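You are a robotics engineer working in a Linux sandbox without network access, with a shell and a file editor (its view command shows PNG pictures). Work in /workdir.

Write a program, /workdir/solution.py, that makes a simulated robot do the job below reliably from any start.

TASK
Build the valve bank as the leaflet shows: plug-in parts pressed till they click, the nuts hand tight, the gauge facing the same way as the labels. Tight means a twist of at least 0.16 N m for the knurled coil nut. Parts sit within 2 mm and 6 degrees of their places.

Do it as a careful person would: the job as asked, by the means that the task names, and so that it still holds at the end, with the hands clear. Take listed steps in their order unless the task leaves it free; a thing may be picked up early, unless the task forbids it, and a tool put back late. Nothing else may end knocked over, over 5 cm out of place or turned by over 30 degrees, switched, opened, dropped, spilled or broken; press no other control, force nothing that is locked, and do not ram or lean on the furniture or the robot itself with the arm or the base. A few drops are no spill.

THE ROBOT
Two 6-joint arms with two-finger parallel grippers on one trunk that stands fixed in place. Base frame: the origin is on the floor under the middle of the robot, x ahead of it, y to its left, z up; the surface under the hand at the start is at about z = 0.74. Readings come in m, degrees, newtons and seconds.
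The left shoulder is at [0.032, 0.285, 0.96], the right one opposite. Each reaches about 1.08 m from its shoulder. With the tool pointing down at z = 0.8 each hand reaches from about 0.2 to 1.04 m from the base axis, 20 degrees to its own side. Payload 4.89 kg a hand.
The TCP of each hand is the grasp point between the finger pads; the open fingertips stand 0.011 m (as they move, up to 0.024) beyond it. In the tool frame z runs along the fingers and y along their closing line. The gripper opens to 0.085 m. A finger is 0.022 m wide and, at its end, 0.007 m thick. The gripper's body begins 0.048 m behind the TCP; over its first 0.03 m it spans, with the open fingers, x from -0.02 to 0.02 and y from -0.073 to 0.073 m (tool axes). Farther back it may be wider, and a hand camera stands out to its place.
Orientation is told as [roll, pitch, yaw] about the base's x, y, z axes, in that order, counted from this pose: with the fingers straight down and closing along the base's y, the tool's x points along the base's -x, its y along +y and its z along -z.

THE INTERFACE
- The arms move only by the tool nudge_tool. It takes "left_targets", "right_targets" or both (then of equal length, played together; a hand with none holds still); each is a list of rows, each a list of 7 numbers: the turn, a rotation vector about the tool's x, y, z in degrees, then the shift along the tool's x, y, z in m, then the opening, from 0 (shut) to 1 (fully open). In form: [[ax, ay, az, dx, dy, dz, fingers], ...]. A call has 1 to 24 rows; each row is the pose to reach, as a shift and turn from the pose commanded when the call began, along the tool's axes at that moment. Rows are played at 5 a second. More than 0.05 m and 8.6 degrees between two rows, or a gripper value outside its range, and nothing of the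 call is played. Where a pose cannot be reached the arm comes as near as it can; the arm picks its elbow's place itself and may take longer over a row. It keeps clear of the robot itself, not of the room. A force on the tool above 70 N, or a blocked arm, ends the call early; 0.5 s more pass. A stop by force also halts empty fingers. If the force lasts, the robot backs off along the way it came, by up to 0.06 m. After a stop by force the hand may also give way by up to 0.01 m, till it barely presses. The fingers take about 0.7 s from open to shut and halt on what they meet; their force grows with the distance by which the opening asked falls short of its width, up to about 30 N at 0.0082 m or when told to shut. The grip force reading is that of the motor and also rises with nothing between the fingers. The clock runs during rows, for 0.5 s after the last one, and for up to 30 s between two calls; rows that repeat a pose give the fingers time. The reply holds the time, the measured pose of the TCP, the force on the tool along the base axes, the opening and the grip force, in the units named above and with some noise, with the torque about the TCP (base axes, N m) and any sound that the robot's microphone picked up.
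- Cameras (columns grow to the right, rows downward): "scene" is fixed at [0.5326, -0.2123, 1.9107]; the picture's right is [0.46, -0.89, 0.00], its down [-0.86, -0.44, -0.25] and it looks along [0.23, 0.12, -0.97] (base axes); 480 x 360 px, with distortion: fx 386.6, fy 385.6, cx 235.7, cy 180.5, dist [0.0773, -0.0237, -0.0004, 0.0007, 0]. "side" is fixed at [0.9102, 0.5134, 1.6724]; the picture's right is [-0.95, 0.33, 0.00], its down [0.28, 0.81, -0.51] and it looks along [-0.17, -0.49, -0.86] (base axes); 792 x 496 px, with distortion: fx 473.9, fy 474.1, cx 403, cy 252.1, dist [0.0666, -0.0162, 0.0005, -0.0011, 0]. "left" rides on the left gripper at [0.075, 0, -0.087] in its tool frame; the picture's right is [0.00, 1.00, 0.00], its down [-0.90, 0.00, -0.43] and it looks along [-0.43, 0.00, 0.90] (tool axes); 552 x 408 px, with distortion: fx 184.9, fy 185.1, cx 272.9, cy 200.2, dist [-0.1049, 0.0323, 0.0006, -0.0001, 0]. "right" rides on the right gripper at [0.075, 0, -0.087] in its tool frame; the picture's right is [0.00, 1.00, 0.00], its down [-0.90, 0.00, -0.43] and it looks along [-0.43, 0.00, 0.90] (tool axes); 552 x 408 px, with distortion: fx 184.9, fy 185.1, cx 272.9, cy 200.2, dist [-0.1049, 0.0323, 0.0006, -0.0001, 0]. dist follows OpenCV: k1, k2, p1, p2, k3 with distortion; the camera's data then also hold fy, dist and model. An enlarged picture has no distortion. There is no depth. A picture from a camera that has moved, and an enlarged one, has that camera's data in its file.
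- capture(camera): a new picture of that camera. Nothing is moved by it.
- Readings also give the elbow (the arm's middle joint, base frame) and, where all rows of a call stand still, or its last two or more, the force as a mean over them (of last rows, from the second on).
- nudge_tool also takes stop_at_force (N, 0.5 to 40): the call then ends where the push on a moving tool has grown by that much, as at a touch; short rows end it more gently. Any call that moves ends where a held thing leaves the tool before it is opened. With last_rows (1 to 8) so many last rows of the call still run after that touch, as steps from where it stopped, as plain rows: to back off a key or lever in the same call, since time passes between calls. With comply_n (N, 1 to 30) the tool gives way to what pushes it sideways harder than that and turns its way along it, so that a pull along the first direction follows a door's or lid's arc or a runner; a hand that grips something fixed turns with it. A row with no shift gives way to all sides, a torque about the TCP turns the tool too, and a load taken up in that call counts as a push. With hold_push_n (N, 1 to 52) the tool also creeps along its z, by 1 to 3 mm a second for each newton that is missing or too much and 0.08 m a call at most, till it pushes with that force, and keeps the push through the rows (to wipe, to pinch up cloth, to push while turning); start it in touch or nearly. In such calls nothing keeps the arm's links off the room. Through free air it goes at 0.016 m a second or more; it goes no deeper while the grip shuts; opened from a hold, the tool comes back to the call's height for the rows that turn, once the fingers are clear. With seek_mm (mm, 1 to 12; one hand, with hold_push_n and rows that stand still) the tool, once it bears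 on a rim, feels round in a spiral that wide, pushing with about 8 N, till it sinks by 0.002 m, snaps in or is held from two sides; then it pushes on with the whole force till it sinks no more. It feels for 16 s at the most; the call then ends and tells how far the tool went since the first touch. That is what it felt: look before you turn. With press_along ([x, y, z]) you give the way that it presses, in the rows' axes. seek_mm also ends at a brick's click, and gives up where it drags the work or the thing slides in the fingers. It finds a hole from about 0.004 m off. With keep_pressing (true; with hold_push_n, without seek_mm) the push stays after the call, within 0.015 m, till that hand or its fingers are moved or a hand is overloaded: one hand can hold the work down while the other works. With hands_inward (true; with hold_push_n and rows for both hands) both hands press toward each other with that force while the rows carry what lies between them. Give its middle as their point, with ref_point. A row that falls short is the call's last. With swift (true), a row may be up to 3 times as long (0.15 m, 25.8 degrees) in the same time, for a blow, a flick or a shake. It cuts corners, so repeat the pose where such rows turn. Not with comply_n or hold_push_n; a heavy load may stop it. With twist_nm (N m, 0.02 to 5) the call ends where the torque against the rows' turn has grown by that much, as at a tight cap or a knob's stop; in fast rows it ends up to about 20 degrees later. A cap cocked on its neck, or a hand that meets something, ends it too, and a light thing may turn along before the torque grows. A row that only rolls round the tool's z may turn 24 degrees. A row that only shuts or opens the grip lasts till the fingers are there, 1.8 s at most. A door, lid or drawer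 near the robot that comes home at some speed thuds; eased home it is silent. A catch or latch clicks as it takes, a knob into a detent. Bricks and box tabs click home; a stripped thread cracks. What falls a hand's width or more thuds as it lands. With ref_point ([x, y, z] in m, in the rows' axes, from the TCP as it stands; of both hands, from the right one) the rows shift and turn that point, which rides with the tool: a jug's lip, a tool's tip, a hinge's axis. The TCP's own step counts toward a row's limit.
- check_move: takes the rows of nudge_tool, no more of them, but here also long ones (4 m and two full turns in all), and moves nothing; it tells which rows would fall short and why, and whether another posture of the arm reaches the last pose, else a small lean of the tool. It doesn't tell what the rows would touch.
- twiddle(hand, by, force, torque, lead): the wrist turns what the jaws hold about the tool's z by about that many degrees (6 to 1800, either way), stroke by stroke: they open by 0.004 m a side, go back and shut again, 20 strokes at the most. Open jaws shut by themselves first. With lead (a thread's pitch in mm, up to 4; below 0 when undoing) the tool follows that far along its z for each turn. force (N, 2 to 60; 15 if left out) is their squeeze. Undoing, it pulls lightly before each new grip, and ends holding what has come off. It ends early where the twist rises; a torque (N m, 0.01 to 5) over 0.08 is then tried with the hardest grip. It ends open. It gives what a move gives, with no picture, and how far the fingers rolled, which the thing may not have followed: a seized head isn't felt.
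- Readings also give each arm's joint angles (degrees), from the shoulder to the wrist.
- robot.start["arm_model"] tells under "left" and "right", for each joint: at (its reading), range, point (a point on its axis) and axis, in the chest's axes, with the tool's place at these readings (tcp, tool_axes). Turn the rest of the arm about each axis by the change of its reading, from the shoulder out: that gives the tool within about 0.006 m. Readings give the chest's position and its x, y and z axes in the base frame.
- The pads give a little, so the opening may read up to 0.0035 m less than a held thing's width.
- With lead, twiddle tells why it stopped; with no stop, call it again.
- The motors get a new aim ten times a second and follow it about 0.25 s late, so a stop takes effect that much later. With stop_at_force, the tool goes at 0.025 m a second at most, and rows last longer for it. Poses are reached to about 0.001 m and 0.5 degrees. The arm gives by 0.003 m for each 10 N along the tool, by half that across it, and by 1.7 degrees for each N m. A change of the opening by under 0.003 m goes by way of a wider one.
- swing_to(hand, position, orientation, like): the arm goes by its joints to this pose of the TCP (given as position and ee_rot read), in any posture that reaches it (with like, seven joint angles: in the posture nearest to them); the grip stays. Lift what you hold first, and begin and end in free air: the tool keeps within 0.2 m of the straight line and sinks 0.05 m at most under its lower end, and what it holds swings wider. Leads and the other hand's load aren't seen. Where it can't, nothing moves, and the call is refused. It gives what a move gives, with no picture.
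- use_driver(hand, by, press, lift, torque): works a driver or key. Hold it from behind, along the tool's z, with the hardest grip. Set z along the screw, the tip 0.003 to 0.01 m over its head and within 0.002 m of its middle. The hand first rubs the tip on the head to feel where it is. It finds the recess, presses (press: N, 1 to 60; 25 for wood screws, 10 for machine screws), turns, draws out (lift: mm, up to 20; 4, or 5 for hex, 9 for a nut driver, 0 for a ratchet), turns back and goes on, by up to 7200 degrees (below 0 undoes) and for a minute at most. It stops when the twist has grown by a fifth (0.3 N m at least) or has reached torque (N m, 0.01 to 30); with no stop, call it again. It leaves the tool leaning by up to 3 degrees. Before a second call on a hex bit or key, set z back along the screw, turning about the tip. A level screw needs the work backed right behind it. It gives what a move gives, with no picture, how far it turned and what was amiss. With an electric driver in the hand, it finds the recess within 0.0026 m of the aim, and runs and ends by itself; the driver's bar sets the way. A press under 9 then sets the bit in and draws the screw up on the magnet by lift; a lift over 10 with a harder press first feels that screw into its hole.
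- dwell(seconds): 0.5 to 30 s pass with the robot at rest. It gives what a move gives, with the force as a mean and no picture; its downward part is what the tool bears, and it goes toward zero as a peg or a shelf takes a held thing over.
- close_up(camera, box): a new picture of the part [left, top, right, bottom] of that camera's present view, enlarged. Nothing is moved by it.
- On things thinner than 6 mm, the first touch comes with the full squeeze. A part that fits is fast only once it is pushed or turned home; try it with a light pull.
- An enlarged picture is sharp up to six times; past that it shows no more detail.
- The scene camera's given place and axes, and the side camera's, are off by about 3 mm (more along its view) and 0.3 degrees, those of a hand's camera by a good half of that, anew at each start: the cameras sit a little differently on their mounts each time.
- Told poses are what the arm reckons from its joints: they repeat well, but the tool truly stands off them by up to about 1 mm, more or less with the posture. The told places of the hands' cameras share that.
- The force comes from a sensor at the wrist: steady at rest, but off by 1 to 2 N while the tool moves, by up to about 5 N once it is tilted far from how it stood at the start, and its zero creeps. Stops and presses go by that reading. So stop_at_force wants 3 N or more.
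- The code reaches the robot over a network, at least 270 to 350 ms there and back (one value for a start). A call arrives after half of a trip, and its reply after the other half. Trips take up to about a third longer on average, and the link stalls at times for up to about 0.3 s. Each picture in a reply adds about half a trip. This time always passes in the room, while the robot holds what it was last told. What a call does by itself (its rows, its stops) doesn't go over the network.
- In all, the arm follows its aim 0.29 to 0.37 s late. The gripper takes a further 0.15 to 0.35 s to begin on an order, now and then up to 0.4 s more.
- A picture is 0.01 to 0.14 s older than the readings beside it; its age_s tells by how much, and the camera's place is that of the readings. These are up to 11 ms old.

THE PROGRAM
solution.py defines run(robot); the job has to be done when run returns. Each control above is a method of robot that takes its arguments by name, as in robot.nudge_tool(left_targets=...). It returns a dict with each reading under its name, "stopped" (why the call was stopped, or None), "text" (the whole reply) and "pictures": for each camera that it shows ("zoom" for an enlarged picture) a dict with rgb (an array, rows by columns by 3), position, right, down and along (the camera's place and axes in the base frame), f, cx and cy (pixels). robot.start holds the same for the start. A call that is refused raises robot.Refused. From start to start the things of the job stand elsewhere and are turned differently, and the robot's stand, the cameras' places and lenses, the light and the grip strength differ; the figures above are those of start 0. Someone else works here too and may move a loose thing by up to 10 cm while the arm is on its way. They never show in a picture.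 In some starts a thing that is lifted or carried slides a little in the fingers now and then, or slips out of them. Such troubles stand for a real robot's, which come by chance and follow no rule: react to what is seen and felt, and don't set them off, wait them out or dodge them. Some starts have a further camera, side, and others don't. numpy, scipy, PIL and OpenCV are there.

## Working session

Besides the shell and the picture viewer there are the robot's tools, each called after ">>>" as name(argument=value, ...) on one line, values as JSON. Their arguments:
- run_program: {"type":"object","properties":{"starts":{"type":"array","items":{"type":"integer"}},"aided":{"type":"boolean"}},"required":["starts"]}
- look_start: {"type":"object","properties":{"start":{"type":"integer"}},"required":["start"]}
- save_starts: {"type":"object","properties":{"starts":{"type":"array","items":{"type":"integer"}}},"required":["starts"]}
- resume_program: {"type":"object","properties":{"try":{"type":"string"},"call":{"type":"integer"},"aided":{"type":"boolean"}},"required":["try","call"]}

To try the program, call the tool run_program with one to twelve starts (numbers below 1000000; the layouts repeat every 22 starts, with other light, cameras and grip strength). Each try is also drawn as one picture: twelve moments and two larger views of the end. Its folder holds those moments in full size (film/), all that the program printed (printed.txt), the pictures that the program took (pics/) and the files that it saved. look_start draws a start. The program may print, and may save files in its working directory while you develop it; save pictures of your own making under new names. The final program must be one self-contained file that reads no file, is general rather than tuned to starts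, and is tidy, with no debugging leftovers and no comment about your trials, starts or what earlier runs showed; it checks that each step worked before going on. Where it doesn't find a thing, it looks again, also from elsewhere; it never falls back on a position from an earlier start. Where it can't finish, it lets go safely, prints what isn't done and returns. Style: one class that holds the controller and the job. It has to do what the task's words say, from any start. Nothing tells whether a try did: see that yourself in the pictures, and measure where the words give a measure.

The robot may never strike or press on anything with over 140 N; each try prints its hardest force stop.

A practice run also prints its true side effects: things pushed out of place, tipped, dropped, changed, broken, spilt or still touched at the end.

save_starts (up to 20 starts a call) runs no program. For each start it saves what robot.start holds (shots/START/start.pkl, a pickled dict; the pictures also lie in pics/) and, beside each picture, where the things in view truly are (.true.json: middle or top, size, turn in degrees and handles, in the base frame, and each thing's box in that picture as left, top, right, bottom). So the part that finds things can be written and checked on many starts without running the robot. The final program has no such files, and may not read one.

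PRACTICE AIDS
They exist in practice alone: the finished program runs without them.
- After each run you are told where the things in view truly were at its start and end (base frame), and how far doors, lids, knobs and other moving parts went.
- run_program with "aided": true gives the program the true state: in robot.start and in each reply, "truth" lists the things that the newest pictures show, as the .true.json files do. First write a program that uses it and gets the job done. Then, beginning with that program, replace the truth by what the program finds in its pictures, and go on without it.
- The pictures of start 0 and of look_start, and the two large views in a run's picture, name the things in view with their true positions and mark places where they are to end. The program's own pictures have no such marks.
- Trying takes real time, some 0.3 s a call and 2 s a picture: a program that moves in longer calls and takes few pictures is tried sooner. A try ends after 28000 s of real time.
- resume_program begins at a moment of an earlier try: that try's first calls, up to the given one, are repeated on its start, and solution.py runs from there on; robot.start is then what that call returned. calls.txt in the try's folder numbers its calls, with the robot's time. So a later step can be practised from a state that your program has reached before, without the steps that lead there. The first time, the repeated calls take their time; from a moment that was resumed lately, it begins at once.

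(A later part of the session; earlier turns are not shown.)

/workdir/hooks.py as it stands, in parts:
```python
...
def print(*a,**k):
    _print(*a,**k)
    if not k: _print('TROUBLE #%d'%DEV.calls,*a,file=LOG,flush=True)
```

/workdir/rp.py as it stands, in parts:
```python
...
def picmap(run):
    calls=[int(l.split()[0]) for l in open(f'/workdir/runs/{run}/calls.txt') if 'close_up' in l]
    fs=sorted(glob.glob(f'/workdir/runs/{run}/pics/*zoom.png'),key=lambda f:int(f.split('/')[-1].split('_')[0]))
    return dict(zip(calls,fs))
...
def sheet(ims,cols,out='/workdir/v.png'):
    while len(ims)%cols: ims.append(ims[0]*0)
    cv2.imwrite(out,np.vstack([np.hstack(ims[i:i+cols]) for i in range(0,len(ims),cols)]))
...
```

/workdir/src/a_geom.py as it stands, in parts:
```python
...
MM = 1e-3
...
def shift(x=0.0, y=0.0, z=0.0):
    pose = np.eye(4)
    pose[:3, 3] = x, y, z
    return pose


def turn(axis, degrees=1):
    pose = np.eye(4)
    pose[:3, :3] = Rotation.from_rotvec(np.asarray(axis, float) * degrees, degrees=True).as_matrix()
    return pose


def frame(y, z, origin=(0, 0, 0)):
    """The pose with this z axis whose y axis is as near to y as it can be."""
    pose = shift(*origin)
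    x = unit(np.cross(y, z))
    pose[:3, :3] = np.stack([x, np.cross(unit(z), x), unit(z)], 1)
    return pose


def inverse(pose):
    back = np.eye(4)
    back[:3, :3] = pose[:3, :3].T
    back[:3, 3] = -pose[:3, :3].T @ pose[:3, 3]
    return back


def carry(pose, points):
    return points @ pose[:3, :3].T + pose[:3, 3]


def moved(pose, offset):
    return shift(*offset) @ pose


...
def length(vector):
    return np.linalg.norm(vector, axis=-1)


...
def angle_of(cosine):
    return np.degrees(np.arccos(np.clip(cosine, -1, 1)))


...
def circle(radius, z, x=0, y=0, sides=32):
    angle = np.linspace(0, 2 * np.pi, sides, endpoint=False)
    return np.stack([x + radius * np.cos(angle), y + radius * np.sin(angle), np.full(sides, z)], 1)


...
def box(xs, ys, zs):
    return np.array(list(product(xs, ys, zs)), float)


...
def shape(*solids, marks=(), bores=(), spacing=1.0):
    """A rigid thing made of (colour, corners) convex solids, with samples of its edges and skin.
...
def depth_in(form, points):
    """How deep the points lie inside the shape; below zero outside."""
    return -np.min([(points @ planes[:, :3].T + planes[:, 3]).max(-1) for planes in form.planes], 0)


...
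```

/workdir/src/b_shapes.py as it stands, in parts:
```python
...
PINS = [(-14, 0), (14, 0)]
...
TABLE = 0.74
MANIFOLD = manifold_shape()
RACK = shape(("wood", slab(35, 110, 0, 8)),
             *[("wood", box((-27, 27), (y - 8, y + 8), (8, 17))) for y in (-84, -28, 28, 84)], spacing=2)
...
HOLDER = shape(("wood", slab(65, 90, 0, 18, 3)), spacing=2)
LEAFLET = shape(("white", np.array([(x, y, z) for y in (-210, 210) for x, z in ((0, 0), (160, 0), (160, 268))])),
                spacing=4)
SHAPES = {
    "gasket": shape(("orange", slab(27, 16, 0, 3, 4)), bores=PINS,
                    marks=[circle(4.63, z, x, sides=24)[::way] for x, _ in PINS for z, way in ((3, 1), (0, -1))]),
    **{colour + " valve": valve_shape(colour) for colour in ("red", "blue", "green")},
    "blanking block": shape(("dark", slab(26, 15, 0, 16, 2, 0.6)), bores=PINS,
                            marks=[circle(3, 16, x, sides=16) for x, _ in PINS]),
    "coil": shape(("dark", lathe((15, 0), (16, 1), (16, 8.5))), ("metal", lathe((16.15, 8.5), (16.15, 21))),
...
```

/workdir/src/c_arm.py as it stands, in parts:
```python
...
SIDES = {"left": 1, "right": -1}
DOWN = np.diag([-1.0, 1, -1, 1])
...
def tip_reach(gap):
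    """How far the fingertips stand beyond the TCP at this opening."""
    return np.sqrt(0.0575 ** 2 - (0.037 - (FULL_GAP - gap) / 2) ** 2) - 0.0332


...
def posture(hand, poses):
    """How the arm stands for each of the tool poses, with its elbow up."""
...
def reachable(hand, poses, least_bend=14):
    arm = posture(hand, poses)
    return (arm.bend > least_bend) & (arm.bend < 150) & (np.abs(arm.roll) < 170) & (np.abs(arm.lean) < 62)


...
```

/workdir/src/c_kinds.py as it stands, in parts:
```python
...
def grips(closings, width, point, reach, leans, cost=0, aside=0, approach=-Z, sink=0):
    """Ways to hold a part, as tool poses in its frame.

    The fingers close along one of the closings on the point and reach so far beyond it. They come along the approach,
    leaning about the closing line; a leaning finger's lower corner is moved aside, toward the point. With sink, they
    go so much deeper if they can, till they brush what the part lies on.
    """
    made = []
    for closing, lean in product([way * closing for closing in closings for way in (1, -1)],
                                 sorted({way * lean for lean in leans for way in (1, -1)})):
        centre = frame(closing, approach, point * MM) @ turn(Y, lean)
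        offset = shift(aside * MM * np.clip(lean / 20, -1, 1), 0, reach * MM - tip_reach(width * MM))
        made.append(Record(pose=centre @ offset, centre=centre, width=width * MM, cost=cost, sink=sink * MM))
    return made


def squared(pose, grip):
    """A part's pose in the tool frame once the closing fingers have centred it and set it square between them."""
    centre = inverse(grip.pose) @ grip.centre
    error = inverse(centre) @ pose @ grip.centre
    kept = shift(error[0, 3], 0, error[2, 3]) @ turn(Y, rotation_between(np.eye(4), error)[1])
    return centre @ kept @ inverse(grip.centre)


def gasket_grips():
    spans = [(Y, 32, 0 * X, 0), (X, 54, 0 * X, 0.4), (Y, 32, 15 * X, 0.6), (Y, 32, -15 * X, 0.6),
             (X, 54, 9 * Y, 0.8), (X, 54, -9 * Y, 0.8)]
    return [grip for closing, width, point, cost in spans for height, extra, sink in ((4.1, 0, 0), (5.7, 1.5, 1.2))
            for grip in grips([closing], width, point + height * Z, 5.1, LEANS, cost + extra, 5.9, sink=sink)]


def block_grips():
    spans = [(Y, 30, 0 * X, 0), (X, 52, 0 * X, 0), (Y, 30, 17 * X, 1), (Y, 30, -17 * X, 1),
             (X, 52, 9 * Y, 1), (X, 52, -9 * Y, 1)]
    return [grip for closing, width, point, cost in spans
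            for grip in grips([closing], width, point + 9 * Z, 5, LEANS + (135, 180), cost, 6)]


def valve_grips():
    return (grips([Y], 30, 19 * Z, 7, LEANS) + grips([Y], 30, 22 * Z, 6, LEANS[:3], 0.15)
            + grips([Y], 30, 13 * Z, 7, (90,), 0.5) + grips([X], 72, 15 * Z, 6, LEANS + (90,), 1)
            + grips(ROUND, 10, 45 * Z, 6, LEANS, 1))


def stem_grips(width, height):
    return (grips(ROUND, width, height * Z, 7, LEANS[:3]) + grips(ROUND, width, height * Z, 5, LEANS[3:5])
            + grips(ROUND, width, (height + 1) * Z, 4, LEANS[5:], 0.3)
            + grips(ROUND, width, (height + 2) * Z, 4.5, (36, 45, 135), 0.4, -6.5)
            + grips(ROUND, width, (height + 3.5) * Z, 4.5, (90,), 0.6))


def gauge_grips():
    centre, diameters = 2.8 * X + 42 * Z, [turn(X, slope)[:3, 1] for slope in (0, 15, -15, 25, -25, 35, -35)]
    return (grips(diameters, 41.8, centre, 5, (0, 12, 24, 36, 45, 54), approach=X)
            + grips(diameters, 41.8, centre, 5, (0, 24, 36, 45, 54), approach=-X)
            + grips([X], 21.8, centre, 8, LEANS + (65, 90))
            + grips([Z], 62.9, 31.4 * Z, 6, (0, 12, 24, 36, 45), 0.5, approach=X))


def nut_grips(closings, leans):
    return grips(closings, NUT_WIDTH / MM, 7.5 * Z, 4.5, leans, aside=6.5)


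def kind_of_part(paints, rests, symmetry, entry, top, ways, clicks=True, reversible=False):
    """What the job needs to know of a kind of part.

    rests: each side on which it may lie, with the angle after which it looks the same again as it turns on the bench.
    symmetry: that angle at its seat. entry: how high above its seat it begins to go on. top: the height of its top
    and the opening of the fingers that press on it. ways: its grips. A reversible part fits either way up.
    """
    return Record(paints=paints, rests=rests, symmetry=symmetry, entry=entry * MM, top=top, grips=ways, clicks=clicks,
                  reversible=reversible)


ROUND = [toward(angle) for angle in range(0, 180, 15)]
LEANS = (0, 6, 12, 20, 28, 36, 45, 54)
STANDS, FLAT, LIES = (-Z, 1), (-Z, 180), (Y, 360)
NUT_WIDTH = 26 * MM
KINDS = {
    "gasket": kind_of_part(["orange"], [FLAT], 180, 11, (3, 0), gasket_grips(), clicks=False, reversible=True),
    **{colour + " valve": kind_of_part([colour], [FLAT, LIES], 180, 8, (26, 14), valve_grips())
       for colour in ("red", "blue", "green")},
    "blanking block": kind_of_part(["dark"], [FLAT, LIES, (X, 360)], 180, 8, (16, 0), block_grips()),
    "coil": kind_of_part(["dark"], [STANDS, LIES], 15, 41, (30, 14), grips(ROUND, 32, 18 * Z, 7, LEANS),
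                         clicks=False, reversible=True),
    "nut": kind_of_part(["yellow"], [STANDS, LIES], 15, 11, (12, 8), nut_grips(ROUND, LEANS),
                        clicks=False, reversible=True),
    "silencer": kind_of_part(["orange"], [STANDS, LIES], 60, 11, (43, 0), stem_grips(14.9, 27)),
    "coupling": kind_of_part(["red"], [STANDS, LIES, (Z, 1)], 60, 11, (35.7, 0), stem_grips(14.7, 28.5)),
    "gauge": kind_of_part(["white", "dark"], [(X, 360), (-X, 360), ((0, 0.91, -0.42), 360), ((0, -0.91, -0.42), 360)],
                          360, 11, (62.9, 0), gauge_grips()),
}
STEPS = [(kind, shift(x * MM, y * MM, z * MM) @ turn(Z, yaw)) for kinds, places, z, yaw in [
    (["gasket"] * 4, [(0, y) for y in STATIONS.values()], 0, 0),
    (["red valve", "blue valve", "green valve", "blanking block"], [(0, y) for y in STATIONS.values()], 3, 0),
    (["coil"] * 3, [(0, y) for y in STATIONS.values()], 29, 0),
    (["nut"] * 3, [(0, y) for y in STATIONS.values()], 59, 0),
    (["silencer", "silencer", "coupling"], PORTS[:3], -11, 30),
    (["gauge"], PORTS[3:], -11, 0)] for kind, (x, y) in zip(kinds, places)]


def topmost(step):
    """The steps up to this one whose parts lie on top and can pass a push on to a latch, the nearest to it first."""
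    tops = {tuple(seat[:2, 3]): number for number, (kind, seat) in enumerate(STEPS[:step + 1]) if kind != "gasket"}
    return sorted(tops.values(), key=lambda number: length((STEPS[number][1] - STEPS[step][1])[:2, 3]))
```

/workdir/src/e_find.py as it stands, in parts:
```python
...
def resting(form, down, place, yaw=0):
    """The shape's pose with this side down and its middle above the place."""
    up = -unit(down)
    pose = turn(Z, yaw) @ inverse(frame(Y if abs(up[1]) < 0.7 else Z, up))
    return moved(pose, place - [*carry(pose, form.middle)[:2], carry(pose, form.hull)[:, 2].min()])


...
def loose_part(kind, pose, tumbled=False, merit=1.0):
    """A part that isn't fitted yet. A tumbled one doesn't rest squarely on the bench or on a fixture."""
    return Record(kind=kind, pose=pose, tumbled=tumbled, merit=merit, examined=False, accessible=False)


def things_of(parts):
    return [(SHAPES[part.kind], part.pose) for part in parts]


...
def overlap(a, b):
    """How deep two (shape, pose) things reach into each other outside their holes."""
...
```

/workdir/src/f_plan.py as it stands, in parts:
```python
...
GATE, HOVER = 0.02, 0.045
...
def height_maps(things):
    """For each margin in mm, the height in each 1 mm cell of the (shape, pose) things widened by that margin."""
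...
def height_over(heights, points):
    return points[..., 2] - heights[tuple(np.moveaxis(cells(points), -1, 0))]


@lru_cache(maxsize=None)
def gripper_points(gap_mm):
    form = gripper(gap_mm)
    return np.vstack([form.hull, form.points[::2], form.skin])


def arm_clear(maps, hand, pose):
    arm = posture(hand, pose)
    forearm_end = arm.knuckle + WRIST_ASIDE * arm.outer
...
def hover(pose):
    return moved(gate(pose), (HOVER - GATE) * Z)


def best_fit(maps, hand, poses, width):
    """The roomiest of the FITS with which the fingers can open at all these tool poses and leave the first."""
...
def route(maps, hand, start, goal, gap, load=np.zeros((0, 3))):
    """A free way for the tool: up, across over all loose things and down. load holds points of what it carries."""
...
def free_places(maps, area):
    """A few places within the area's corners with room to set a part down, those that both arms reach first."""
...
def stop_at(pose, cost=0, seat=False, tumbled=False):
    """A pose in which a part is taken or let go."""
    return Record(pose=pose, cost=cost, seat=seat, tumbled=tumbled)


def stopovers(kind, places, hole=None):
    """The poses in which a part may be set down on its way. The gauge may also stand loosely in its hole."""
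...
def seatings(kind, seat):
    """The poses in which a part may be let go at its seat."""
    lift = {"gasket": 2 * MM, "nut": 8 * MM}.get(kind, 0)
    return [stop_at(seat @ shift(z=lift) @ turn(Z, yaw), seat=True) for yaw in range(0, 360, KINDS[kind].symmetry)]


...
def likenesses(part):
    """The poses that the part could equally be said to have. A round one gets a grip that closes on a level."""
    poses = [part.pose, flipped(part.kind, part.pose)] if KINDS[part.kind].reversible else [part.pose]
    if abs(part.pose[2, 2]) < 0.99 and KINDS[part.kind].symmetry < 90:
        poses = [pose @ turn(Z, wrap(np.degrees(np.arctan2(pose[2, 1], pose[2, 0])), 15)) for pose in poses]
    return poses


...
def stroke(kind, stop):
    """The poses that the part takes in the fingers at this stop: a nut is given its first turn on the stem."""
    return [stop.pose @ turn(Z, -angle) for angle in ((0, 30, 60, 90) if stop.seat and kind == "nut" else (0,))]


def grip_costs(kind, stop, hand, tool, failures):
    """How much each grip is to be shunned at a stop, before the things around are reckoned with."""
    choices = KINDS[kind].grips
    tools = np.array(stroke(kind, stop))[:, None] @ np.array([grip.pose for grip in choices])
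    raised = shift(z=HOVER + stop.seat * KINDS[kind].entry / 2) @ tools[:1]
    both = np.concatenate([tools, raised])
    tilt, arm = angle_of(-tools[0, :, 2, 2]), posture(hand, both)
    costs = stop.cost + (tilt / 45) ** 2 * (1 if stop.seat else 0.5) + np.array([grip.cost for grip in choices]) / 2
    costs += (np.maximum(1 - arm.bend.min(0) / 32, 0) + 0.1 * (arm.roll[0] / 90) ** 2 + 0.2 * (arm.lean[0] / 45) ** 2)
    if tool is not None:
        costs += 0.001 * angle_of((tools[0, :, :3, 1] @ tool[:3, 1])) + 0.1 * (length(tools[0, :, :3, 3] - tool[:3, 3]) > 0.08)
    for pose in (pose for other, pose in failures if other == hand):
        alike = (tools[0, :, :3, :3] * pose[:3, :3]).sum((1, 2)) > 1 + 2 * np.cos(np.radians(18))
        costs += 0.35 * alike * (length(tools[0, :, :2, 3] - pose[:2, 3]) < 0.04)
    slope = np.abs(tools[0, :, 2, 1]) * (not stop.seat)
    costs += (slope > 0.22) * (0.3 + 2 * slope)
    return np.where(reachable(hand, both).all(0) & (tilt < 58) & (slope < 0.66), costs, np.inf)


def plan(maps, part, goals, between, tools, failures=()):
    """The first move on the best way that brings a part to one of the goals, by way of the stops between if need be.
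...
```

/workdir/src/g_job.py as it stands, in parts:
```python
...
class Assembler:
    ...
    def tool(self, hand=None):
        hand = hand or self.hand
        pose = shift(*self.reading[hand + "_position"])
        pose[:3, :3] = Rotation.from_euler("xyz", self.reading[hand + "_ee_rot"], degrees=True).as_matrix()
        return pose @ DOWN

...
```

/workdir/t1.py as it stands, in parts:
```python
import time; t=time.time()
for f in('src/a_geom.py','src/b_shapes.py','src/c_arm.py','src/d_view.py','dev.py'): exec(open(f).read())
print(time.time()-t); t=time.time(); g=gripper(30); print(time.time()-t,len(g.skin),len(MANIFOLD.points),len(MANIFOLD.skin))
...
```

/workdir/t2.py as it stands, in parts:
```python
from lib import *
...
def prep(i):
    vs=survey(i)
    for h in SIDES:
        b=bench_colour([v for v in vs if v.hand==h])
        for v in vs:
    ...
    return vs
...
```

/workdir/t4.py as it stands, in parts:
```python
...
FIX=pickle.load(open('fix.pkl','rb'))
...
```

```bash
cd /workdir && cat > t8.py <<'EOF'
from t4 import *
PARTS=pickle.load(open('parts.pkl','rb'))
RESTS={'gasket':[-Z],'valve':[-Z,Y,Y,-Y],'block':[-Z,-Z,Y,X,Z],'coil':[-Z,Y],'nut':[-Z,-Z,Y],'silencer':[Y],'coupling':[Y,Y,Y,Z],'gauge':[X,-X,(0,0.91,-0.42),(0,-0.91,-0.42)]}
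def scene(seed):
    rng=np.random.default_rng(seed); i=seed%22; step=rng.integers(18); kind,seat=STEPS[step]
    M=FIX[i][0].copy(); M[2,3]=0.768; fixed=list(zip((MANIFOLD,RACK,HOLDER,LEAFLET),(M,*FIX[i][1:])))
    parts=[loose_part(k,p) for k,p in PARTS[i]]
    area=np.array([p.pose[:3,3] for p in parts]+[T[:3,3] for _,T in fixed])
    for k,s in STEPS[:step+1]:
        c=[p for p in parts if p.kind==k]; me=c[rng.integers(len(c))]; parts=[p for p in parts if p is not me]
    fixed+=[(SHAPES[k],M@s) for k,s in STEPS[:step]]
    form=SHAPES[kind]; R=RESTS[kind.split()[-1]]; down=np.array(R[rng.integers(len(R))],float)
    things=fixed+things_of(parts); u=rng.random()
    for n in range(300):
        place=me.pose[:3,3]*(1-u)+u*(M@seat)[:3,3]+rng.normal(size=3)*(0.025+n*0.0005); place[2]=TABLE; where='table'
        for f,T,lv,nm in ((MANIFOLD,M,0.768,'manif'),(HOLDER,FIX[i][2],0.758,'holder'),(RACK,FIX[i][1],0.757,'rack')):
            if depth_in(f,carry(inverse(T),np.array([*place[:2],lv-0.012])))>0.003: place[2]=lv; where=nm
        if kind=='gasket' and where=='rack': continue
        pose=resting(form,down,place,rng.random()*360)
        if place[0]>0.55 and all(overlap((form,pose),t)<0.3*MM for t in things): break
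    return Record(i=i,step=step,kind=kind,M=M,fixed=fixed,parts=parts,part=loose_part(kind,pose),area=area,down=down,where=where,seat=M@seat)
def sim(seed):
    s=scene(seed); t0=time.time(); tools={h:moved(DOWN,(0.45,0.58*SIDES[h],1.05)) for h in SIDES}
    maps=height_maps(s.fixed+things_of(s.parts))
    m=plan(maps,s.part,seatings(s.kind,s.seat),stopovers(s.kind,free_places(maps,s.area),s.M@STEPS[17][1]),tools)
    L=inverse(s.M)@s.part.pose; dt=time.time()-t0; extra=''
    if not m and 'plan_push' in globals():
        p=plan_push(maps,s.part,s.area); extra='push %s'%(p is not None)
    if not m or dt>25: print(seed,'FAIL' if not m else 'slow','L%d M%.2f'%(s.i,s.M[0,3]),s.step+1,s.kind,s.down,s.where,(carry(L,SHAPES[s.kind].middle)*1000).round(),'z',L[:3,2].round(1),'%.0fs'%dt,extra,flush=True)
    return s.kind.split()[-1],m is not None,(m.moves if m else 0),dt
if __name__=='__main__':
    from multiprocessing import Pool
    cv2.setNumThreads(1); np.set_printoptions(precision=2,suppress=True,linewidth=200)
    ids=[int(a) for a in sys.argv[1:]]
    if len(ids)==2 and ids[1]>ids[0]+30: ids=range(*ids)
    with Pool(2) as p: r=p.map(sim,ids,1)
    print('ok',sum(x[1] for x in r),'of',len(r),Counter(x[2] for x in r),Counter(x[0] for x in r if not x[1]),'mean %.1fs'%np.mean([x[3] for x in r]))
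EOF
export OMP_NUM_THREADS=1 OPENBLAS_NUM_THREADS=1; time python3 t8.py 0 400
```

```text
5 FAIL L5 M0.85 13 nut [0. 1. 0.] manif [-33. 159.  13.] z [0.2 1.  0. ] 1s 
10 FAIL L10 M0.85 14 nut [0. 1. 0.] table [-169.  197.  -15.] z [0.3 1.  0. ] 1s 
15 FAIL L15 M0.85 17 coupling [0. 1. 0.] table [-55.  36. -20.] z [0.2 1.  0. ] 1s 
18 FAIL L18 M0.85 17 coupling [0. 0. 1.] table [-105.   15.  -10.] z [ 0.  0. -1.] 1s 
26 FAIL L4 M0.85 16 silencer [0. 1. 0.] manif [  34. -131.    8.] z [-0.9  0.4  0. ] 0s 
33 FAIL L11 M0.90 16 silencer [0. 1. 0.] table [ -66. -233.  -20.] z [ 0.1 -1.   0. ] 1s 
23 FAIL L1 M0.90 1 gasket [-0. -0. -1.] table [-74.  60. -27.] z [0. 0. 1.] 8s 
41 FAIL L19 M0.90 12 nut [0. 1. 0.] manif [ 11. 136.  13.] z [-0.8 -0.5  0. ] 0s 
39 FAIL L17 M0.85 18 gauge [ 0.    0.91 -0.42] table [ 98.  50. -12.] z [0.1 0.9 0.4] 1s 
44 FAIL L0 M0.85 13 nut [-0. -0. -1.] manif [-40.  60.   6.] z [0. 0. 1.] 2s 
46 FAIL L2 M0.90 10 coil [-0. -0. -1.] manif [-40.  59.  15.] z [0. 0. 1.] 1s 
50 FAIL L6 M0.90 15 silencer [0. 1. 0.] table [  -7. -218.  -20.] z [-1.  -0.1  0. ] 0s 
55 FAIL L11 M0.90 18 gauge [-1. -0. -0.] table [ 90.  70. -17.] z [0.5 0.8 0. ] 0s 
56 FAIL L12 M0.85 7 green valve [-0. -1. -0.] table [ 89. 107. -13.] z [1.  0.1 0. ] 0s 
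61 FAIL L17 M0.85 8 blanking block [0. 1. 0.] table [ -81. -169.  -13.] z [-0.2 -1.   0. ] 1s 
66 FAIL L0 M0.85 17 coupling [0. 1. 0.] table [-81. 107. -20.] z [0.5 0.8 0. ] 1s 
70 FAIL L4 M0.85 12 nut [0. 1. 0.] table [-73. 196. -15.] z [1.  0.2 0. ] 0s 
75 FAIL L9 M0.85 12 nut [0. 1. 0.] manif [ -1. 142.  13.] z [0.9 0.4 0. ] 0s 
79 FAIL L13 M0.85 2 gasket [-0. -0. -1.] manif [-5. 41.  1.] z [0. 0. 1.] 1s 
80 FAIL L14 M0.85 17 coupling [0. 1. 0.] table [ 138. -111.  -20.] z [-0.8  0.6  0. ] 0s 
82 FAIL L16 M0.85 13 nut [0. 1. 0.] manif [-11.  -3.  13.] z [-0.5  0.9  0. ] 0s 
84 FAIL L18 M0.85 12 nut [0. 1. 0.] table [-185.  147.  -15.] z [-1.  -0.2  0. ] 0s 
69 FAIL L3 M0.90 1 gasket [-0. -0. -1.] table [-71.  44. -27.] z [0. 0. 1.] 8s 
86 FAIL L20 M0.85 18 gauge [-1. -0. -0.] table [ 82. 116. -17.] z [-0.6  0.8  0. ] 0s 
93 FAIL L5 M0.85 18 gauge [ 0.    0.91 -0.42] table [ 93. -78. -12.] z [-0.2  0.9  0.4] 1s 
99 FAIL L11 M0.90 18 gauge [ 0.    0.91 -0.42] table [-66.  -3. -12.] z [ 0.1 -0.9  0.4] 0s 
103 FAIL L15 M0.85 10 coil [0. 1. 0.] table [ 68.  75. -12.] z [-0.3 -1.   0. ] 0s 
106 FAIL L18 M0.85 10 coil [0. 1. 0.] manif [-33. 123.  16.] z [0.7 0.7 0. ] 0s 
94 FAIL L6 M0.90 1 gasket [-0. -0. -1.] manif [-23.  51.   1.] z [0. 0. 1.] 7s 
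115 FAIL L5 M0.85 12 nut [0. 1. 0.] table [ 70. 306. -15.] z [-1.   0.2  0. ] 0s 
124 FAIL L14 M0.85 16 silencer [0. 1. 0.] manif [   0. -161.    8.] z [ 1.  -0.3  0. ] 0s 
130 FAIL L20 M0.85 14 nut [0. 1. 0.] table [-127.  132.  -15.] z [-0.  1.  0.] 0s 
135 FAIL L3 M0.90 9 coil [0. 1. 0.] table [ 67.  65. -12.] z [ 0. -1.  0.] 0s 
134 FAIL L2 M0.90 15 silencer [0. 1. 0.] table [ -41. -218.  -20.] z [-0.9 -0.5  0. ] 0s 
138 FAIL L6 M0.90 12 nut [0. 1. 0.] manif [-26. 152.  13.] z [-0.9  0.3  0. ] 0s 
141 FAIL L9 M0.85 8 blanking block [0. 0. 1.] table [-244. -149.  -20.] z [ 0.  0. -1.] 1s 
145 FAIL L13 M0.85 10 coil [0. 1. 0.] manif [ 11. 129.  16.] z [0.8 0.6 0. ] 0s 
152 FAIL L20 M0.85 13 nut [0. 1. 0.] table [-57.  10. -15.] z [ 0.8 -0.6  0. ] 0s 
153 FAIL L21 M0.85 13 nut [0. 1. 0.] table [-62.  33. -15.] z [-0.3  1.   0. ] 0s 
163 FAIL L9 M0.85 9 coil [0. 1. 0.] manif [  9. 154.  16.] z [0.5 0.9 0. ] 0s 
166 FAIL L12 M0.85 17 coupling [0. 0. 1.] table [-63.  42. -10.] z [ 0.  0. -1.] 1s 
157 FAIL L3 M0.90 1 gasket [-0. -0. -1.] manif [-27. 132.   1.] z [0. 0. 1.] 6s 
175 FAIL L21 M0.85 14 nut [0. 1. 0.] table [-134.  365.  -15.] z [-0.9 -0.5  0. ] 0s 
181 FAIL L5 M0.85 13 nut [0. 1. 0.] table [-59. 172. -15.] z [-0.9 -0.5  0. ] 0s 
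183 FAIL L7 M0.85 18 gauge [ 0.   -0.91 -0.42] table [-67. 104. -12.] z [ 0.2 -0.9  0.4] 0s 
188 FAIL L12 M0.85 8 blanking block [0. 0. 1.] table [ -82. -240.  -20.] z [ 0.  0. -1.] 0s 
187 FAIL L11 M0.90 11 coil [-0. -0. -1.] manif [-34.  58.  15.] z [0. 0. 1.] 1s 
194 FAIL L18 M0.85 17 coupling [0. 1. 0.] table [-57. 142. -20.] z [-0.5 -0.9  0. ] 1s 
200 FAIL L2 M0.90 1 gasket [-0. -0. -1.] table [-74.  64. -27.] z [0. 0. 1.] 1s 
208 FAIL L10 M0.85 17 coupling [0. 0. 1.] manif [ 38. 103.  18.] z [ 0.  0. -1.] 1s 
209 FAIL L11 M0.90 13 nut [0. 1. 0.] manif [-15. 145.  13.] z [-0.9 -0.4  0. ] 0s 
216 FAIL L18 M0.85 18 gauge [ 0.    0.91 -0.42] table [ 75. 164. -12.] z [ 0.6 -0.7  0.4] 0s 
223 FAIL L3 M0.90 7 green valve [0. 1. 0.] table [ 90. 182. -13.] z [ 0.8 -0.6  0. ] 0s 
225 FAIL L5 M0.85 16 silencer [0. 1. 0.] manif [ -42. -103.    8.] z [0.5 0.9 0. ] 1s 
226 FAIL L6 M0.90 17 coupling [0. 1. 0.] table [ 110. -265.  -20.] z [ 0.8 -0.6  0. ] 0s 
227 FAIL L7 M0.85 8 blanking block [0. 0. 1.] table [-111. -255.  -20.] z [ 0.  0. -1.] 0s 
238 FAIL L18 M0.85 12 nut [-0. -0. -1.] manif [40. 60.  6.] z [0. 0. 1.] 1s 
243 FAIL L1 M0.90 17 coupling [0. 1. 0.] table [ 103. -101.  -20.] z [ 1.  -0.2  0. ] 0s 
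249 FAIL L7 M0.85 13 nut [-0. -0. -1.] manif [42. -1.  6.] z [0. 0. 1.] 1s 
262 FAIL L20 M0.85 14 nut [0. 1. 0.] table [215. 311. -15.] z [-0.3  1.   0. ] 0s 
268 FAIL L4 M0.85 13 nut [0. 1. 0.] table [-70. 104. -15.] z [-1.  -0.2  0. ] 0s 
269 FAIL L5 M0.85 17 coupling [0. 1. 0.] manif [ 14. 132.   8.] z [-0.3 -1.   0. ] 1s 
271 FAIL L7 M0.85 18 gauge [1. 0. 0.] table [-74. -34. -17.] z [0.4 0.9 0. ] 1s 
276 FAIL L12 M0.85 12 nut [0. 1. 0.] table [-203.  -80.  -15.] z [ 0.5 -0.9  0. ] 1s 
285 FAIL L21 M0.85 14 nut [0. 1. 0.] table [-64.  -4. -15.] z [-0.6  0.8  0. ] 0s 
287 FAIL L1 M0.90 17 coupling [0. 0. 1.] manif [-35. 156.  18.] z [ 0.  0. -1.] 1s 
292 FAIL L6 M0.90 18 gauge [-1. -0. -0.] table [ 131. -268.  -17.] z [ 0.6 -0.8  0. ] 0s 
302 FAIL L16 M0.85 15 silencer [0. 1. 0.] table [ -70. -244.  -20.] z [0.1 1.  0. ] 1s 
315 FAIL L7 M0.85 12 nut [0. 1. 0.] manif [ 36. 125.  13.] z [ 0.7 -0.7  0. ] 0s 
345 FAIL L15 M0.85 6 blue valve [0. 1. 0.] table [107. 106. -13.] z [ 1.  -0.2  0. ] 0s 
349 FAIL L19 M0.90 14 nut [0. 1. 0.] table [-116.  181.  -15.] z [0. 1. 0.] 0s 
350 FAIL L20 M0.85 7 green valve [-0. -1. -0.] manif [-18. 138.  15.] z [-0.2 -1.   0. ] 1s 
357 FAIL L5 M0.85 12 nut [0. 1. 0.] table [-142.  231.  -15.] z [-0.8  0.6  0. ] 0s 
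358 FAIL L6 M0.90 14 nut [0. 1. 0.] table [-96. 290. -15.] z [-0.7  0.7  0. ] 0s 
360 FAIL L8 M0.85 16 silencer [0. 1. 0.] table [-113. -237.  -20.] z [0.7 0.7 0. ] 0s 
362 FAIL L10 M0.85 14 nut [0. 1. 0.] table [-110.   31.  -15.] z [-0.3 -1.   0. ] 0s 
368 FAIL L16 M0.85 18 gauge [ 0.    0.91 -0.42] table [ 132. -164.  -12.] z [ 0.1 -0.9  0.4] 0s 
373 FAIL L21 M0.85 11 coil [0. 1. 0.] manif [ -9. 131.  16.] z [-1.  -0.2  0. ] 0s 
376 FAIL L2 M0.90 7 green valve [-0. -1. -0.] table [  3. 358. -13.] z [0.7 0.7 0. ] 0s 
385 FAIL L11 M0.90 17 coupling [0. 0. 1.] table [-61.  53. -10.] z [ 0.  0. -1.] 1s 
392 FAIL L18 M0.85 17 coupling [0. 1. 0.] table [-138. -122.  -20.] z [-1.  0.  0.] 1s 
397 FAIL L1 M0.90 17 coupling [0. 0. 1.] table [  98. -120.  -10.] z [ 0.  0. -1.] 0s 
ok 318 of 400 Counter({1: 275, 0: 82, 2: 42, 3: 1}) Counter({'nut': 27, 'coupling': 14, 'gauge': 10, 'silencer': 8, 'coil': 8, 'gasket': 6, 'valve': 5, 'block': 4}) mean 0.5s
real	1m49.644s
user	3m32.058s
sys	0m0.363s
```

```bash
cd /workdir && python3 - <<'EOF'
from rp import *
import cv2
pm=picmap('017_start25')
ns=[n for n in pm if 186<n<=201]; print(ns)
ims=[cv2.imread(pm[n]) for n in ns[:5]]
print(ims[0].shape)
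h,w=ims[0].shape[:2]
ims=[cv2.resize(i[h//2-130:h//2+130,w//2-160:w//2+160],None,fx=1.5,fy=1.5,interpolation=cv2.INTER_CUBIC) for i in ims]
pm=picmap('017_start43')
ns=[n for n in pm if 245<n<=252]; print(ns)
i=cv2.imread(pm[ns[0]]); ims.append(cv2.resize(np.clip(i*1.8,0,255).astype(np.uint8),ims[0].shape[1::-1]))
sheet(ims,3)
EOF
```

```text
[191, 193, 195, 197, 199, 201]
(411, 552, 3)
[248, 251]
```

View /workdir/v.png

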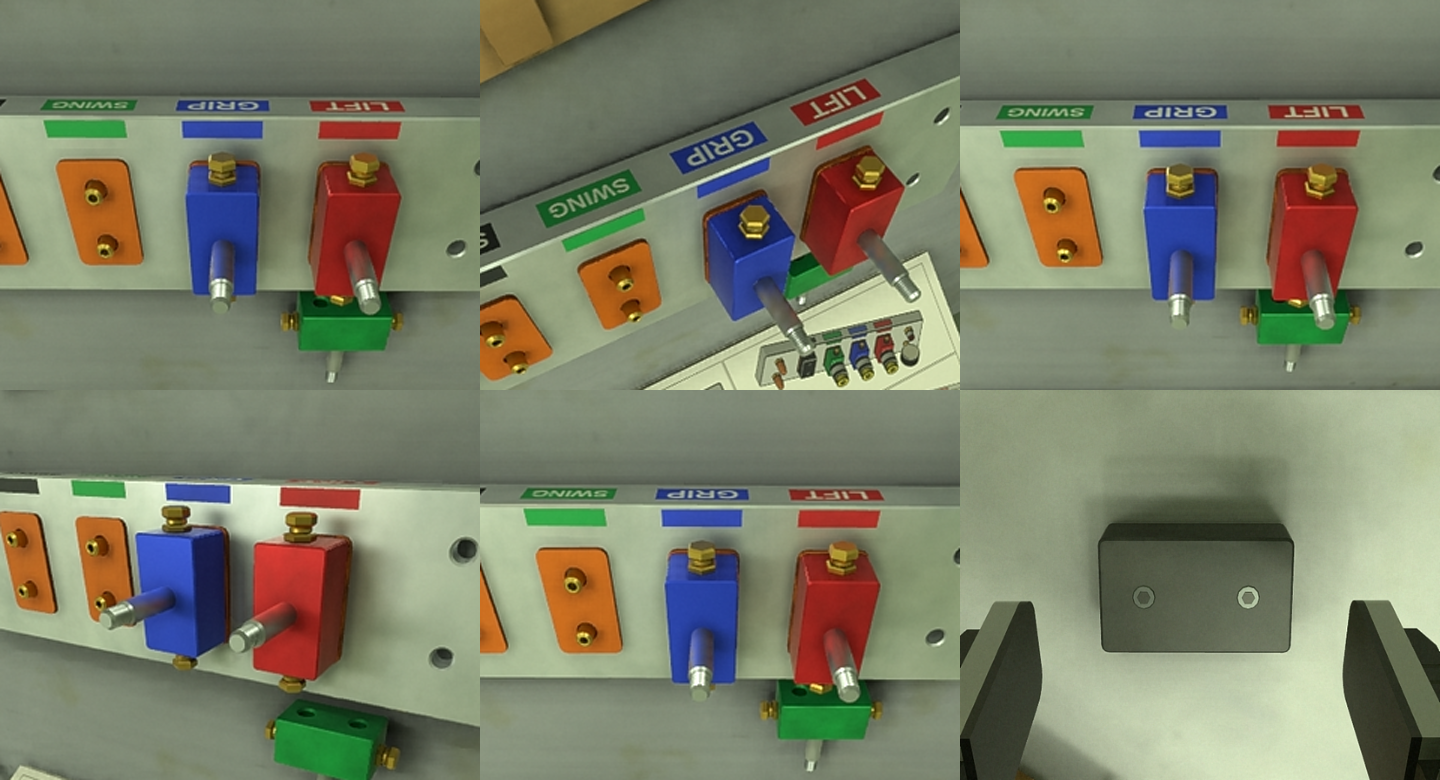

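```bash
cd /workdir && cp -r src old/src_017 && python3 - <<'EOF'
import re
def sub(f,a,b,n=1):
    s=open('src/'+f).read(); assert s.count(a)>=1,(f,a); open('src/'+f,'w').write(s.replace(a,b) if n==0 else s.replace(a,b,n))
sub('b_shapes.py','''                            marks=[circle(3, 16, x, sides=16) for x, _ in PINS]),''',
'''                            marks=[circle(radius, z, x, sides=16)[::way] for x, _ in PINS
                                   for radius, z, way in ((3, 16, 1), (4.6, 0, -1))]),''')
sub('c_kinds.py','''        centre = frame(closing, approach, point * MM) @ turn(Y, lean)
''','''        centre = frame(closing, approach if abs(closing @ approach) < 0.9 else X, point * MM) @ turn(Y, lean)
''')
sub('c_kinds.py','''def squared(pose, grip):''','''@lru_cache(maxsize=None)
def spare_grips(kind):
    """Grips from all sides on each span of a part, for when it lies so that the usual ones won't do."""
    return [grip for closings, width, point in KINDS[kind].spans for aside in (0, 4, -4, 7, -7)
            for grip in grips(closings, width, point, 4.5, LEANS_ALL_ROUND, 1.5 + abs(aside) / 7, aside)]


def squared(pose, grip):''')
sub('c_kinds.py','''def kind_of_part(paints, rests, symmetry, entry, top, ways, clicks=True, reversible=False):''','''def kind_of_part(paints, rests, symmetry, entry, top, ways, spans, clicks=True, reversible=False):''')
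sub('c_kinds.py','''ways: its grips. A reversible part fits either way up.''','''ways: its usual grips. spans: the closings, width and point of
    each place where the fingers can close on it. A reversible part fits either way up.''')
sub('c_kinds.py','''grips=ways, clicks=clicks,
                  reversible=reversible)''','''grips=ways, spans=spans,
                  clicks=clicks, reversible=reversible)''')
s=open('src/c_kinds.py').read()
a=s.index('KINDS = {'); b=s.index('STEPS = [')
s=s[:a]+'''KINDS = {
    "gasket": kind_of_part(["orange"], [FLAT], 180, 11, (3, 0), gasket_grips(), [], clicks=False, reversible=True),
    **{colour + " valve": kind_of_part(
        [colour], [FLAT, LIES], 180, 8, (26, 14), valve_grips(),
        [([X], 72, 15 * Z), (ROUND[::2], 10, 45 * Z), *[([Y], 30, x * X + 18 * Z) for x in (-16, 0, 16)],
         *[([Z], 26, x * X + 13 * Z) for x in (-19, 19)]]) for colour in ("red", "blue", "green")},
    "blanking block": kind_of_part(
        ["dark"], [FLAT, LIES, (X, 360)], 180, 8, (16, 0), block_grips(),
        [*[([X], 52, y * Y + 8 * Z) for y in (-7, 0, 7)],
         *[([closing], width, x * X + 8 * Z) for closing, width in ((Y, 30), (Z, 16)) for x in (-16, 0, 16)]]),
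    "coil": kind_of_part(
        ["dark"], [STANDS, LIES], 15, 41, (30, 14), grips(ROUND, 32, 18 * Z, 7, LEANS),
        [(ROUND, 32, 20 * Z), ([Z], 30, 15 * Z)], clicks=False, reversible=True),
    "nut": kind_of_part(
        ["yellow"], [STANDS, LIES], 15, 11, (12, 8), nut_grips(ROUND, LEANS),
        [(ROUND, 26, 8.5 * Z), ([Z], 12, 6 * Z)], clicks=False, reversible=True),
    "silencer": kind_of_part(
        ["orange"], [STANDS, LIES], 60, 11, (43, 0), stem_grips(14.9, 27), [(ROUND, 14.9, 28 * Z), ([Z], 43, 21.5 * Z)]),
    "coupling": kind_of_part(
        ["red"], [STANDS, LIES, (Z, 1)], 60, 11, (35.7, 0), stem_grips(14.7, 28.5),
        [(ROUND, 14.7, 29.5 * Z), (ROUND[2::4], 16.1, 15.4 * Z), ([Z], 35.7, 17.85 * Z)]),
    "gauge": kind_of_part(
        ["white", "dark"], [(X, 360), (-X, 360), ((0, 0.91, -0.42), 360), ((0, -0.91, -0.42), 360)], 360, 11, (62.9, 0),
        gauge_grips(), [([X], 21.8, DIAL), ([turn(X, slope)[:3, 1] for slope in range(-45, 46, 15)], 41.8, DIAL),
                        ([Z], 62.9, 31.4 * Z)]),
}
'''+s[b:]
s=s.replace('''STANDS, FLAT, LIES =''','''LEANS_ALL_ROUND = (0, 12, 24, 36, 45, 54, 66, 78, 90, 102, 114, 126, 135, 144, 156, 168, 180)
STANDS, FLAT, LIES =''').replace('''NUT_WIDTH = 26 * MM''','''NUT_WIDTH, DIAL = 26 * MM, 2.8 * X + 42 * Z''')
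s=s.replace('''    centre, diameters = 2.8 * X + 42 * Z, [turn''','''    diameters = [turn''').replace('41.8, centre,','41.8, DIAL,').replace('21.8, centre,','21.8, DIAL,')
open('src/c_kinds.py','w').write(s)

s=open('src/f_plan.py').read()
a=s.index('def grip_costs(')
s=s[:a]+'''def grip_costs(maps, kind, choices, stop, hand, tool, failures):
    """How much each grip is to be shunned at a stop, if the fingertips have room there at all."""
    tools = np.array(stroke(kind, stop))[:, None] @ choices.poses
    tips = choices.tips @ stop.pose[:3, :3].T + stop.pose[:3, 3]
    tilt, slope = angle_of(-tools[0, :, 2, 2]), np.abs(tools[0, :, 2, 1]) * (not stop.seat)
    index = np.flatnonzero((tilt < 58) & (slope < 0.66) & (height_over(maps[1], tips).min(1) > 0))
    tools, tilt, slope = tools[:, index], tilt[index], slope[index]
    both = np.concatenate([tools, shift(z=HOVER + stop.seat * KINDS[kind].entry / 2) @ tools[:1]])
    arm, turns, places = posture(hand, both), tools[0, :, :3, :3], tools[0, :, :3, 3]
    costs = stop.cost + choices.costs[index] / 2 + (tilt / 45) ** 2 * (1 if stop.seat else 0.5)
    costs += np.maximum(1 - arm.bend.min(0) / 32, 0) + 0.1 * (arm.roll[0] / 90) ** 2 + 0.2 * (arm.lean[0] / 45) ** 2
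    costs += (slope > 0.22) * (0.3 + 2 * slope)
    if tool is not None:
        costs += 0.001 * angle_of(turns[:, :, 1] @ tool[:3, 1]) + 0.1 * (length(places - tool[:3, 3]) > 0.08)
    for pose in (pose for other, pose in failures if other == hand):
        alike = (turns * pose[:3, :3]).sum((1, 2)) > 1 + 2 * np.cos(np.radians(18))
        costs += 0.35 * alike * (length((places - pose[:3, 3])[:, :2]) < 0.04)
    everywhere = np.full(len(choices.poses), np.inf, np.float32)
    everywhere[index] = np.where(reachable(hand, both).all(0), costs, np.inf)
    return everywhere


@lru_cache(maxsize=None)
def grip_choices(kind, spare):
    """The grips for a kind of part, with their poses, costs and fingertip corners as arrays."""
    ways = KINDS[kind].grips + (spare_grips(kind) if spare else [])
    tips = [carry(grip.pose, box((-0.011, 0.011), np.outer((-1, 1), grip.width / 2 + np.array([2, 9]) * MM).ravel(),
                                 [tip_reach(grip.width + 4 * MM)])) for grip in ways]
    return Record(grips=ways, poses=np.array([grip.pose for grip in ways]), tips=np.array(tips),
                  costs=np.array([grip.cost for grip in ways]))


def cheapest_moves(costs, starts, goals):
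    """The cheapest way from one of the first so many stops to one of the last so many, in up to four moves.

    costs tells for each stop what each hold costs there. Returns the way's cost and its (stop, hold, stop) moves.
    """
    reached, layers = np.where(np.arange(len(costs)) < starts, 0, np.inf).astype(np.float32), []
    while len(layers) < 4 and min((total for _, _, total in layers), default=np.inf) > reached.min() + 1:
        holding = reached[:, None] + costs
        arriving = holding.min(0) + costs + 1
        reached = arriving.min(1)
        layers.append((holding, arriving, reached[-goals:].min()))
    last = int(np.argmin([total for _, _, total in layers] or [0]))
    if not layers or np.isinf(layers[last][2]):
        return np.inf, []
    target, moves = len(costs) - goals + layers[last][1][-goals:].min(1).argmin(), []
    for holding, arriving, _ in layers[last::-1]:
        hold = arriving[target].argmin()
        moves.insert(0, (holding[:, hold].argmin(), hold, target))
        target = moves[0][0]
    return layers[last][2], moves


def plan(maps, part, goals, between, tools, failures=(), spare=False):
    """The first move on the best way that brings a part to one of the goals, by way of the stops between if need be.

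    Grips are tested in full against the things around only once they lie on the best way. tools holds each hand's
    pose, failures the hands and tool poses with which something has gone wrong.
    """
    starts, form = [stop_at(pose) for pose in likenesses(part)], SHAPES[part.kind]
    stops, choices, fits = starts + between + goals, grip_choices(part.kind, spare), {}
    holds = list(product(SIDES, choices.grips))
    costs = np.array([np.concatenate([
        grip_costs(maps, part.kind, choices, stop, hand, tools[hand] if number < len(starts) else None, failures)
        for hand in SIDES]) for number, stop in enumerate(stops)])

    def passes(stop, hold):
        if (stop, hold) in fits:
            return True
        hand, grip = holds[hold]
        poses = [pose @ grip.pose for pose in stroke(part.kind, stops[stop])]
        fits[stop, hold] = best_fit(maps, hand, poses, grip.width)
        costs[stop, hold] += fits[stop, hold].cost if fits[stop, hold] else np.inf
        if fits[stop, hold] and depth_in(form, carry(grip.pose, gripper_points(round(grip.width / MM) + 2))).max() > 1.5 * MM:
            costs[:, hold] = np.inf
        return False

    for _ in range(2000):
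        cost, moves = cheapest_moves(costs, len(starts), len(goals))
        if not moves:
            return None
        if not all([passes(stop, hold) for source, hold, target in moves for stop in (source, target)]):
            continue
        source, hold, target = moves[0]
        hand, grip = holds[hold]
        ends = hover(stops[source].pose @ grip.pose), moved(stops[target].pose @ grip.pose, HOVER * Z)
        if route(maps, hand, *ends, grip.width, carry(inverse(grip.pose), form.skin)):
            return Record(part=part, hand=hand, grip=grip, source=stops[source].pose, target=stops[target], cost=cost,
                          taking=fits[source, hold].slack, leaving=fits[target, hold].slack, moves=len(moves))
        costs[target, hold] = np.inf
    return None
'''
open('src/f_plan.py','w').write(s)
s=open('t8.py').read()
s=s.replace("""    m=plan(maps,s.part,seatings(s.kind,s.seat),stopovers(s.kind,free_places(maps,s.area),s.M@STEPS[17][1]),tools)
""","""    for spare in (False,True):
        m=plan(maps,s.part,seatings(s.kind,s.seat),stopovers(s.kind,free_places(maps,s.area),s.M@STEPS[17][1]),tools,(),spare)
        if m: break
""")
open('t8.py','w').write(s)
EOF
export OMP_NUM_THREADS=1 OPENBLAS_NUM_THREADS=1; python3 - <<'EOF'
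from lib import *
for k,K in KINDS.items():
    if k in('blue valve','green valve'): continue
    t=time.time(); c=grip_choices(k,True); t=time.time()-t
    d=[depth_in(SHAPES[k],carry(g.pose,gripper_points(round(g.width*1000)+2))).max()*1000 for g in K.grips]
    e=np.array([depth_in(SHAPES[k],carry(g.pose,gripper_points(round(g.width*1000)+2))).max()*1000 for g in spare_grips(k)[::23]] or [0])
    print(k,len(d),'%.1f'%max(d),len(c.grips),'%.1fs'%t,'<0: %.2f  <0.5 %.2f <1.5 %.2f'%((e<0).mean(),(e<0.5).mean(),(e<1.5).mean()))
EOF
time timeout 550 python3 t8.py 0 200
```

```text
gasket 360 -1.0 360 0.0s <0: 0.00  <0.5 1.00 <1.5 1.00
red valve 438 -1.0 4398 0.4s <0: 0.73  <0.5 0.73 <1.5 0.75
blanking block 228 -1.0 3198 0.3s <0: 1.00  <0.5 1.00 <1.5 1.00
coil 360 -0.9 4650 0.4s <0: 1.00  <0.5 1.00 <1.5 1.00
nut 360 -0.8 4650 0.4s <0: 1.00  <0.5 1.00 <1.5 1.00
silencer 552 0.5 4842 0.4s <0: 0.75  <0.5 0.99 <1.5 1.00
coupling 552 0.6 5832 0.5s <0: 0.75  <0.5 0.99 <1.5 1.00
gauge 336 0.3 3306 0.3s <0: 1.00  <0.5 1.00 <1.5 1.00
18 FAIL L18 M0.85 17 coupling [0. 0. 1.] table [-105.   15.  -10.] z [ 0.  0. -1.] 1s 
23 FAIL L1 M0.90 1 gasket [-0. -0. -1.] table [-74.  60. -27.] z [0. 0. 1.] 2s 
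39 FAIL L17 M0.85 18 gauge [ 0.    0.91 -0.42] table [ 98.  50. -12.] z [0.1 0.9 0.4] 1s 
41 FAIL L19 M0.90 12 nut [0. 1. 0.] manif [ 11. 136.  13.] z [-0.8 -0.5  0. ] 1s 
44 FAIL L0 M0.85 13 nut [-0. -0. -1.] manif [-40.  60.   6.] z [0. 0. 1.] 2s 
46 FAIL L2 M0.90 10 coil [-0. -0. -1.] manif [-40.  59.  15.] z [0. 0. 1.] 2s 
55 FAIL L11 M0.90 18 gauge [-1. -0. -0.] table [ 90.  70. -17.] z [0.5 0.8 0. ] 1s 
56 FAIL L12 M0.85 7 green valve [-0. -1. -0.] table [ 89. 107. -13.] z [1.  0.1 0. ] 2s 
69 FAIL L3 M0.90 1 gasket [-0. -0. -1.] table [-71.  44. -27.] z [0. 0. 1.] 2s 
79 FAIL L13 M0.85 2 gasket [-0. -0. -1.] manif [-5. 41.  1.] z [0. 0. 1.] 0s 
82 FAIL L16 M0.85 13 nut [0. 1. 0.] manif [-11.  -3.  13.] z [-0.5  0.9  0. ] 1s 
86 FAIL L20 M0.85 18 gauge [-1. -0. -0.] table [ 82. 116. -17.] z [-0.6  0.8  0. ] 2s 
93 FAIL L5 M0.85 18 gauge [ 0.    0.91 -0.42] table [ 93. -78. -12.] z [-0.2  0.9  0.4] 1s 
94 FAIL L6 M0.90 1 gasket [-0. -0. -1.] manif [-23.  51.   1.] z [0. 0. 1.] 1s 
99 FAIL L11 M0.90 18 gauge [ 0.    0.91 -0.42] table [-66.  -3. -12.] z [ 0.1 -0.9  0.4] 1s 
103 FAIL L15 M0.85 10 coil [0. 1. 0.] table [ 68.  75. -12.] z [-0.3 -1.   0. ] 1s 
135 FAIL L3 M0.90 9 coil [0. 1. 0.] table [ 67.  65. -12.] z [ 0. -1.  0.] 0s 
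145 FAIL L13 M0.85 10 coil [0. 1. 0.] manif [ 11. 129.  16.] z [0.8 0.6 0. ] 1s 
152 FAIL L20 M0.85 13 nut [0. 1. 0.] table [-57.  10. -15.] z [ 0.8 -0.6  0. ] 1s 
153 FAIL L21 M0.85 13 nut [0. 1. 0.] table [-62.  33. -15.] z [-0.3  1.   0. ] 1s 
157 FAIL L3 M0.90 1 gasket [-0. -0. -1.] manif [-27. 132.   1.] z [0. 0. 1.] 2s 
166 FAIL L12 M0.85 17 coupling [0. 0. 1.] table [-63.  42. -10.] z [ 0.  0. -1.] 1s 
181 FAIL L5 M0.85 13 nut [0. 1. 0.] table [-59. 172. -15.] z [-0.9 -0.5  0. ] 1s 
183 FAIL L7 M0.85 18 gauge [ 0.   -0.91 -0.42] table [-67. 104. -12.] z [ 0.2 -0.9  0.4] 1s 
187 FAIL L11 M0.90 11 coil [-0. -0. -1.] manif [-34.  58.  15.] z [0. 0. 1.] 1s 
194 FAIL L18 M0.85 17 coupling [0. 1. 0.] table [-57. 142. -20.] z [-0.5 -0.9  0. ] 1s 
ok 174 of 200 Counter({1: 137, 2: 36, 0: 26, 3: 1}) Counter({'gauge': 6, 'nut': 6, 'gasket': 5, 'coil': 5, 'coupling': 3, 'valve': 1}) mean 0.5s
real	0m52.451s
user	1m40.927s
sys	0m1.068s
```

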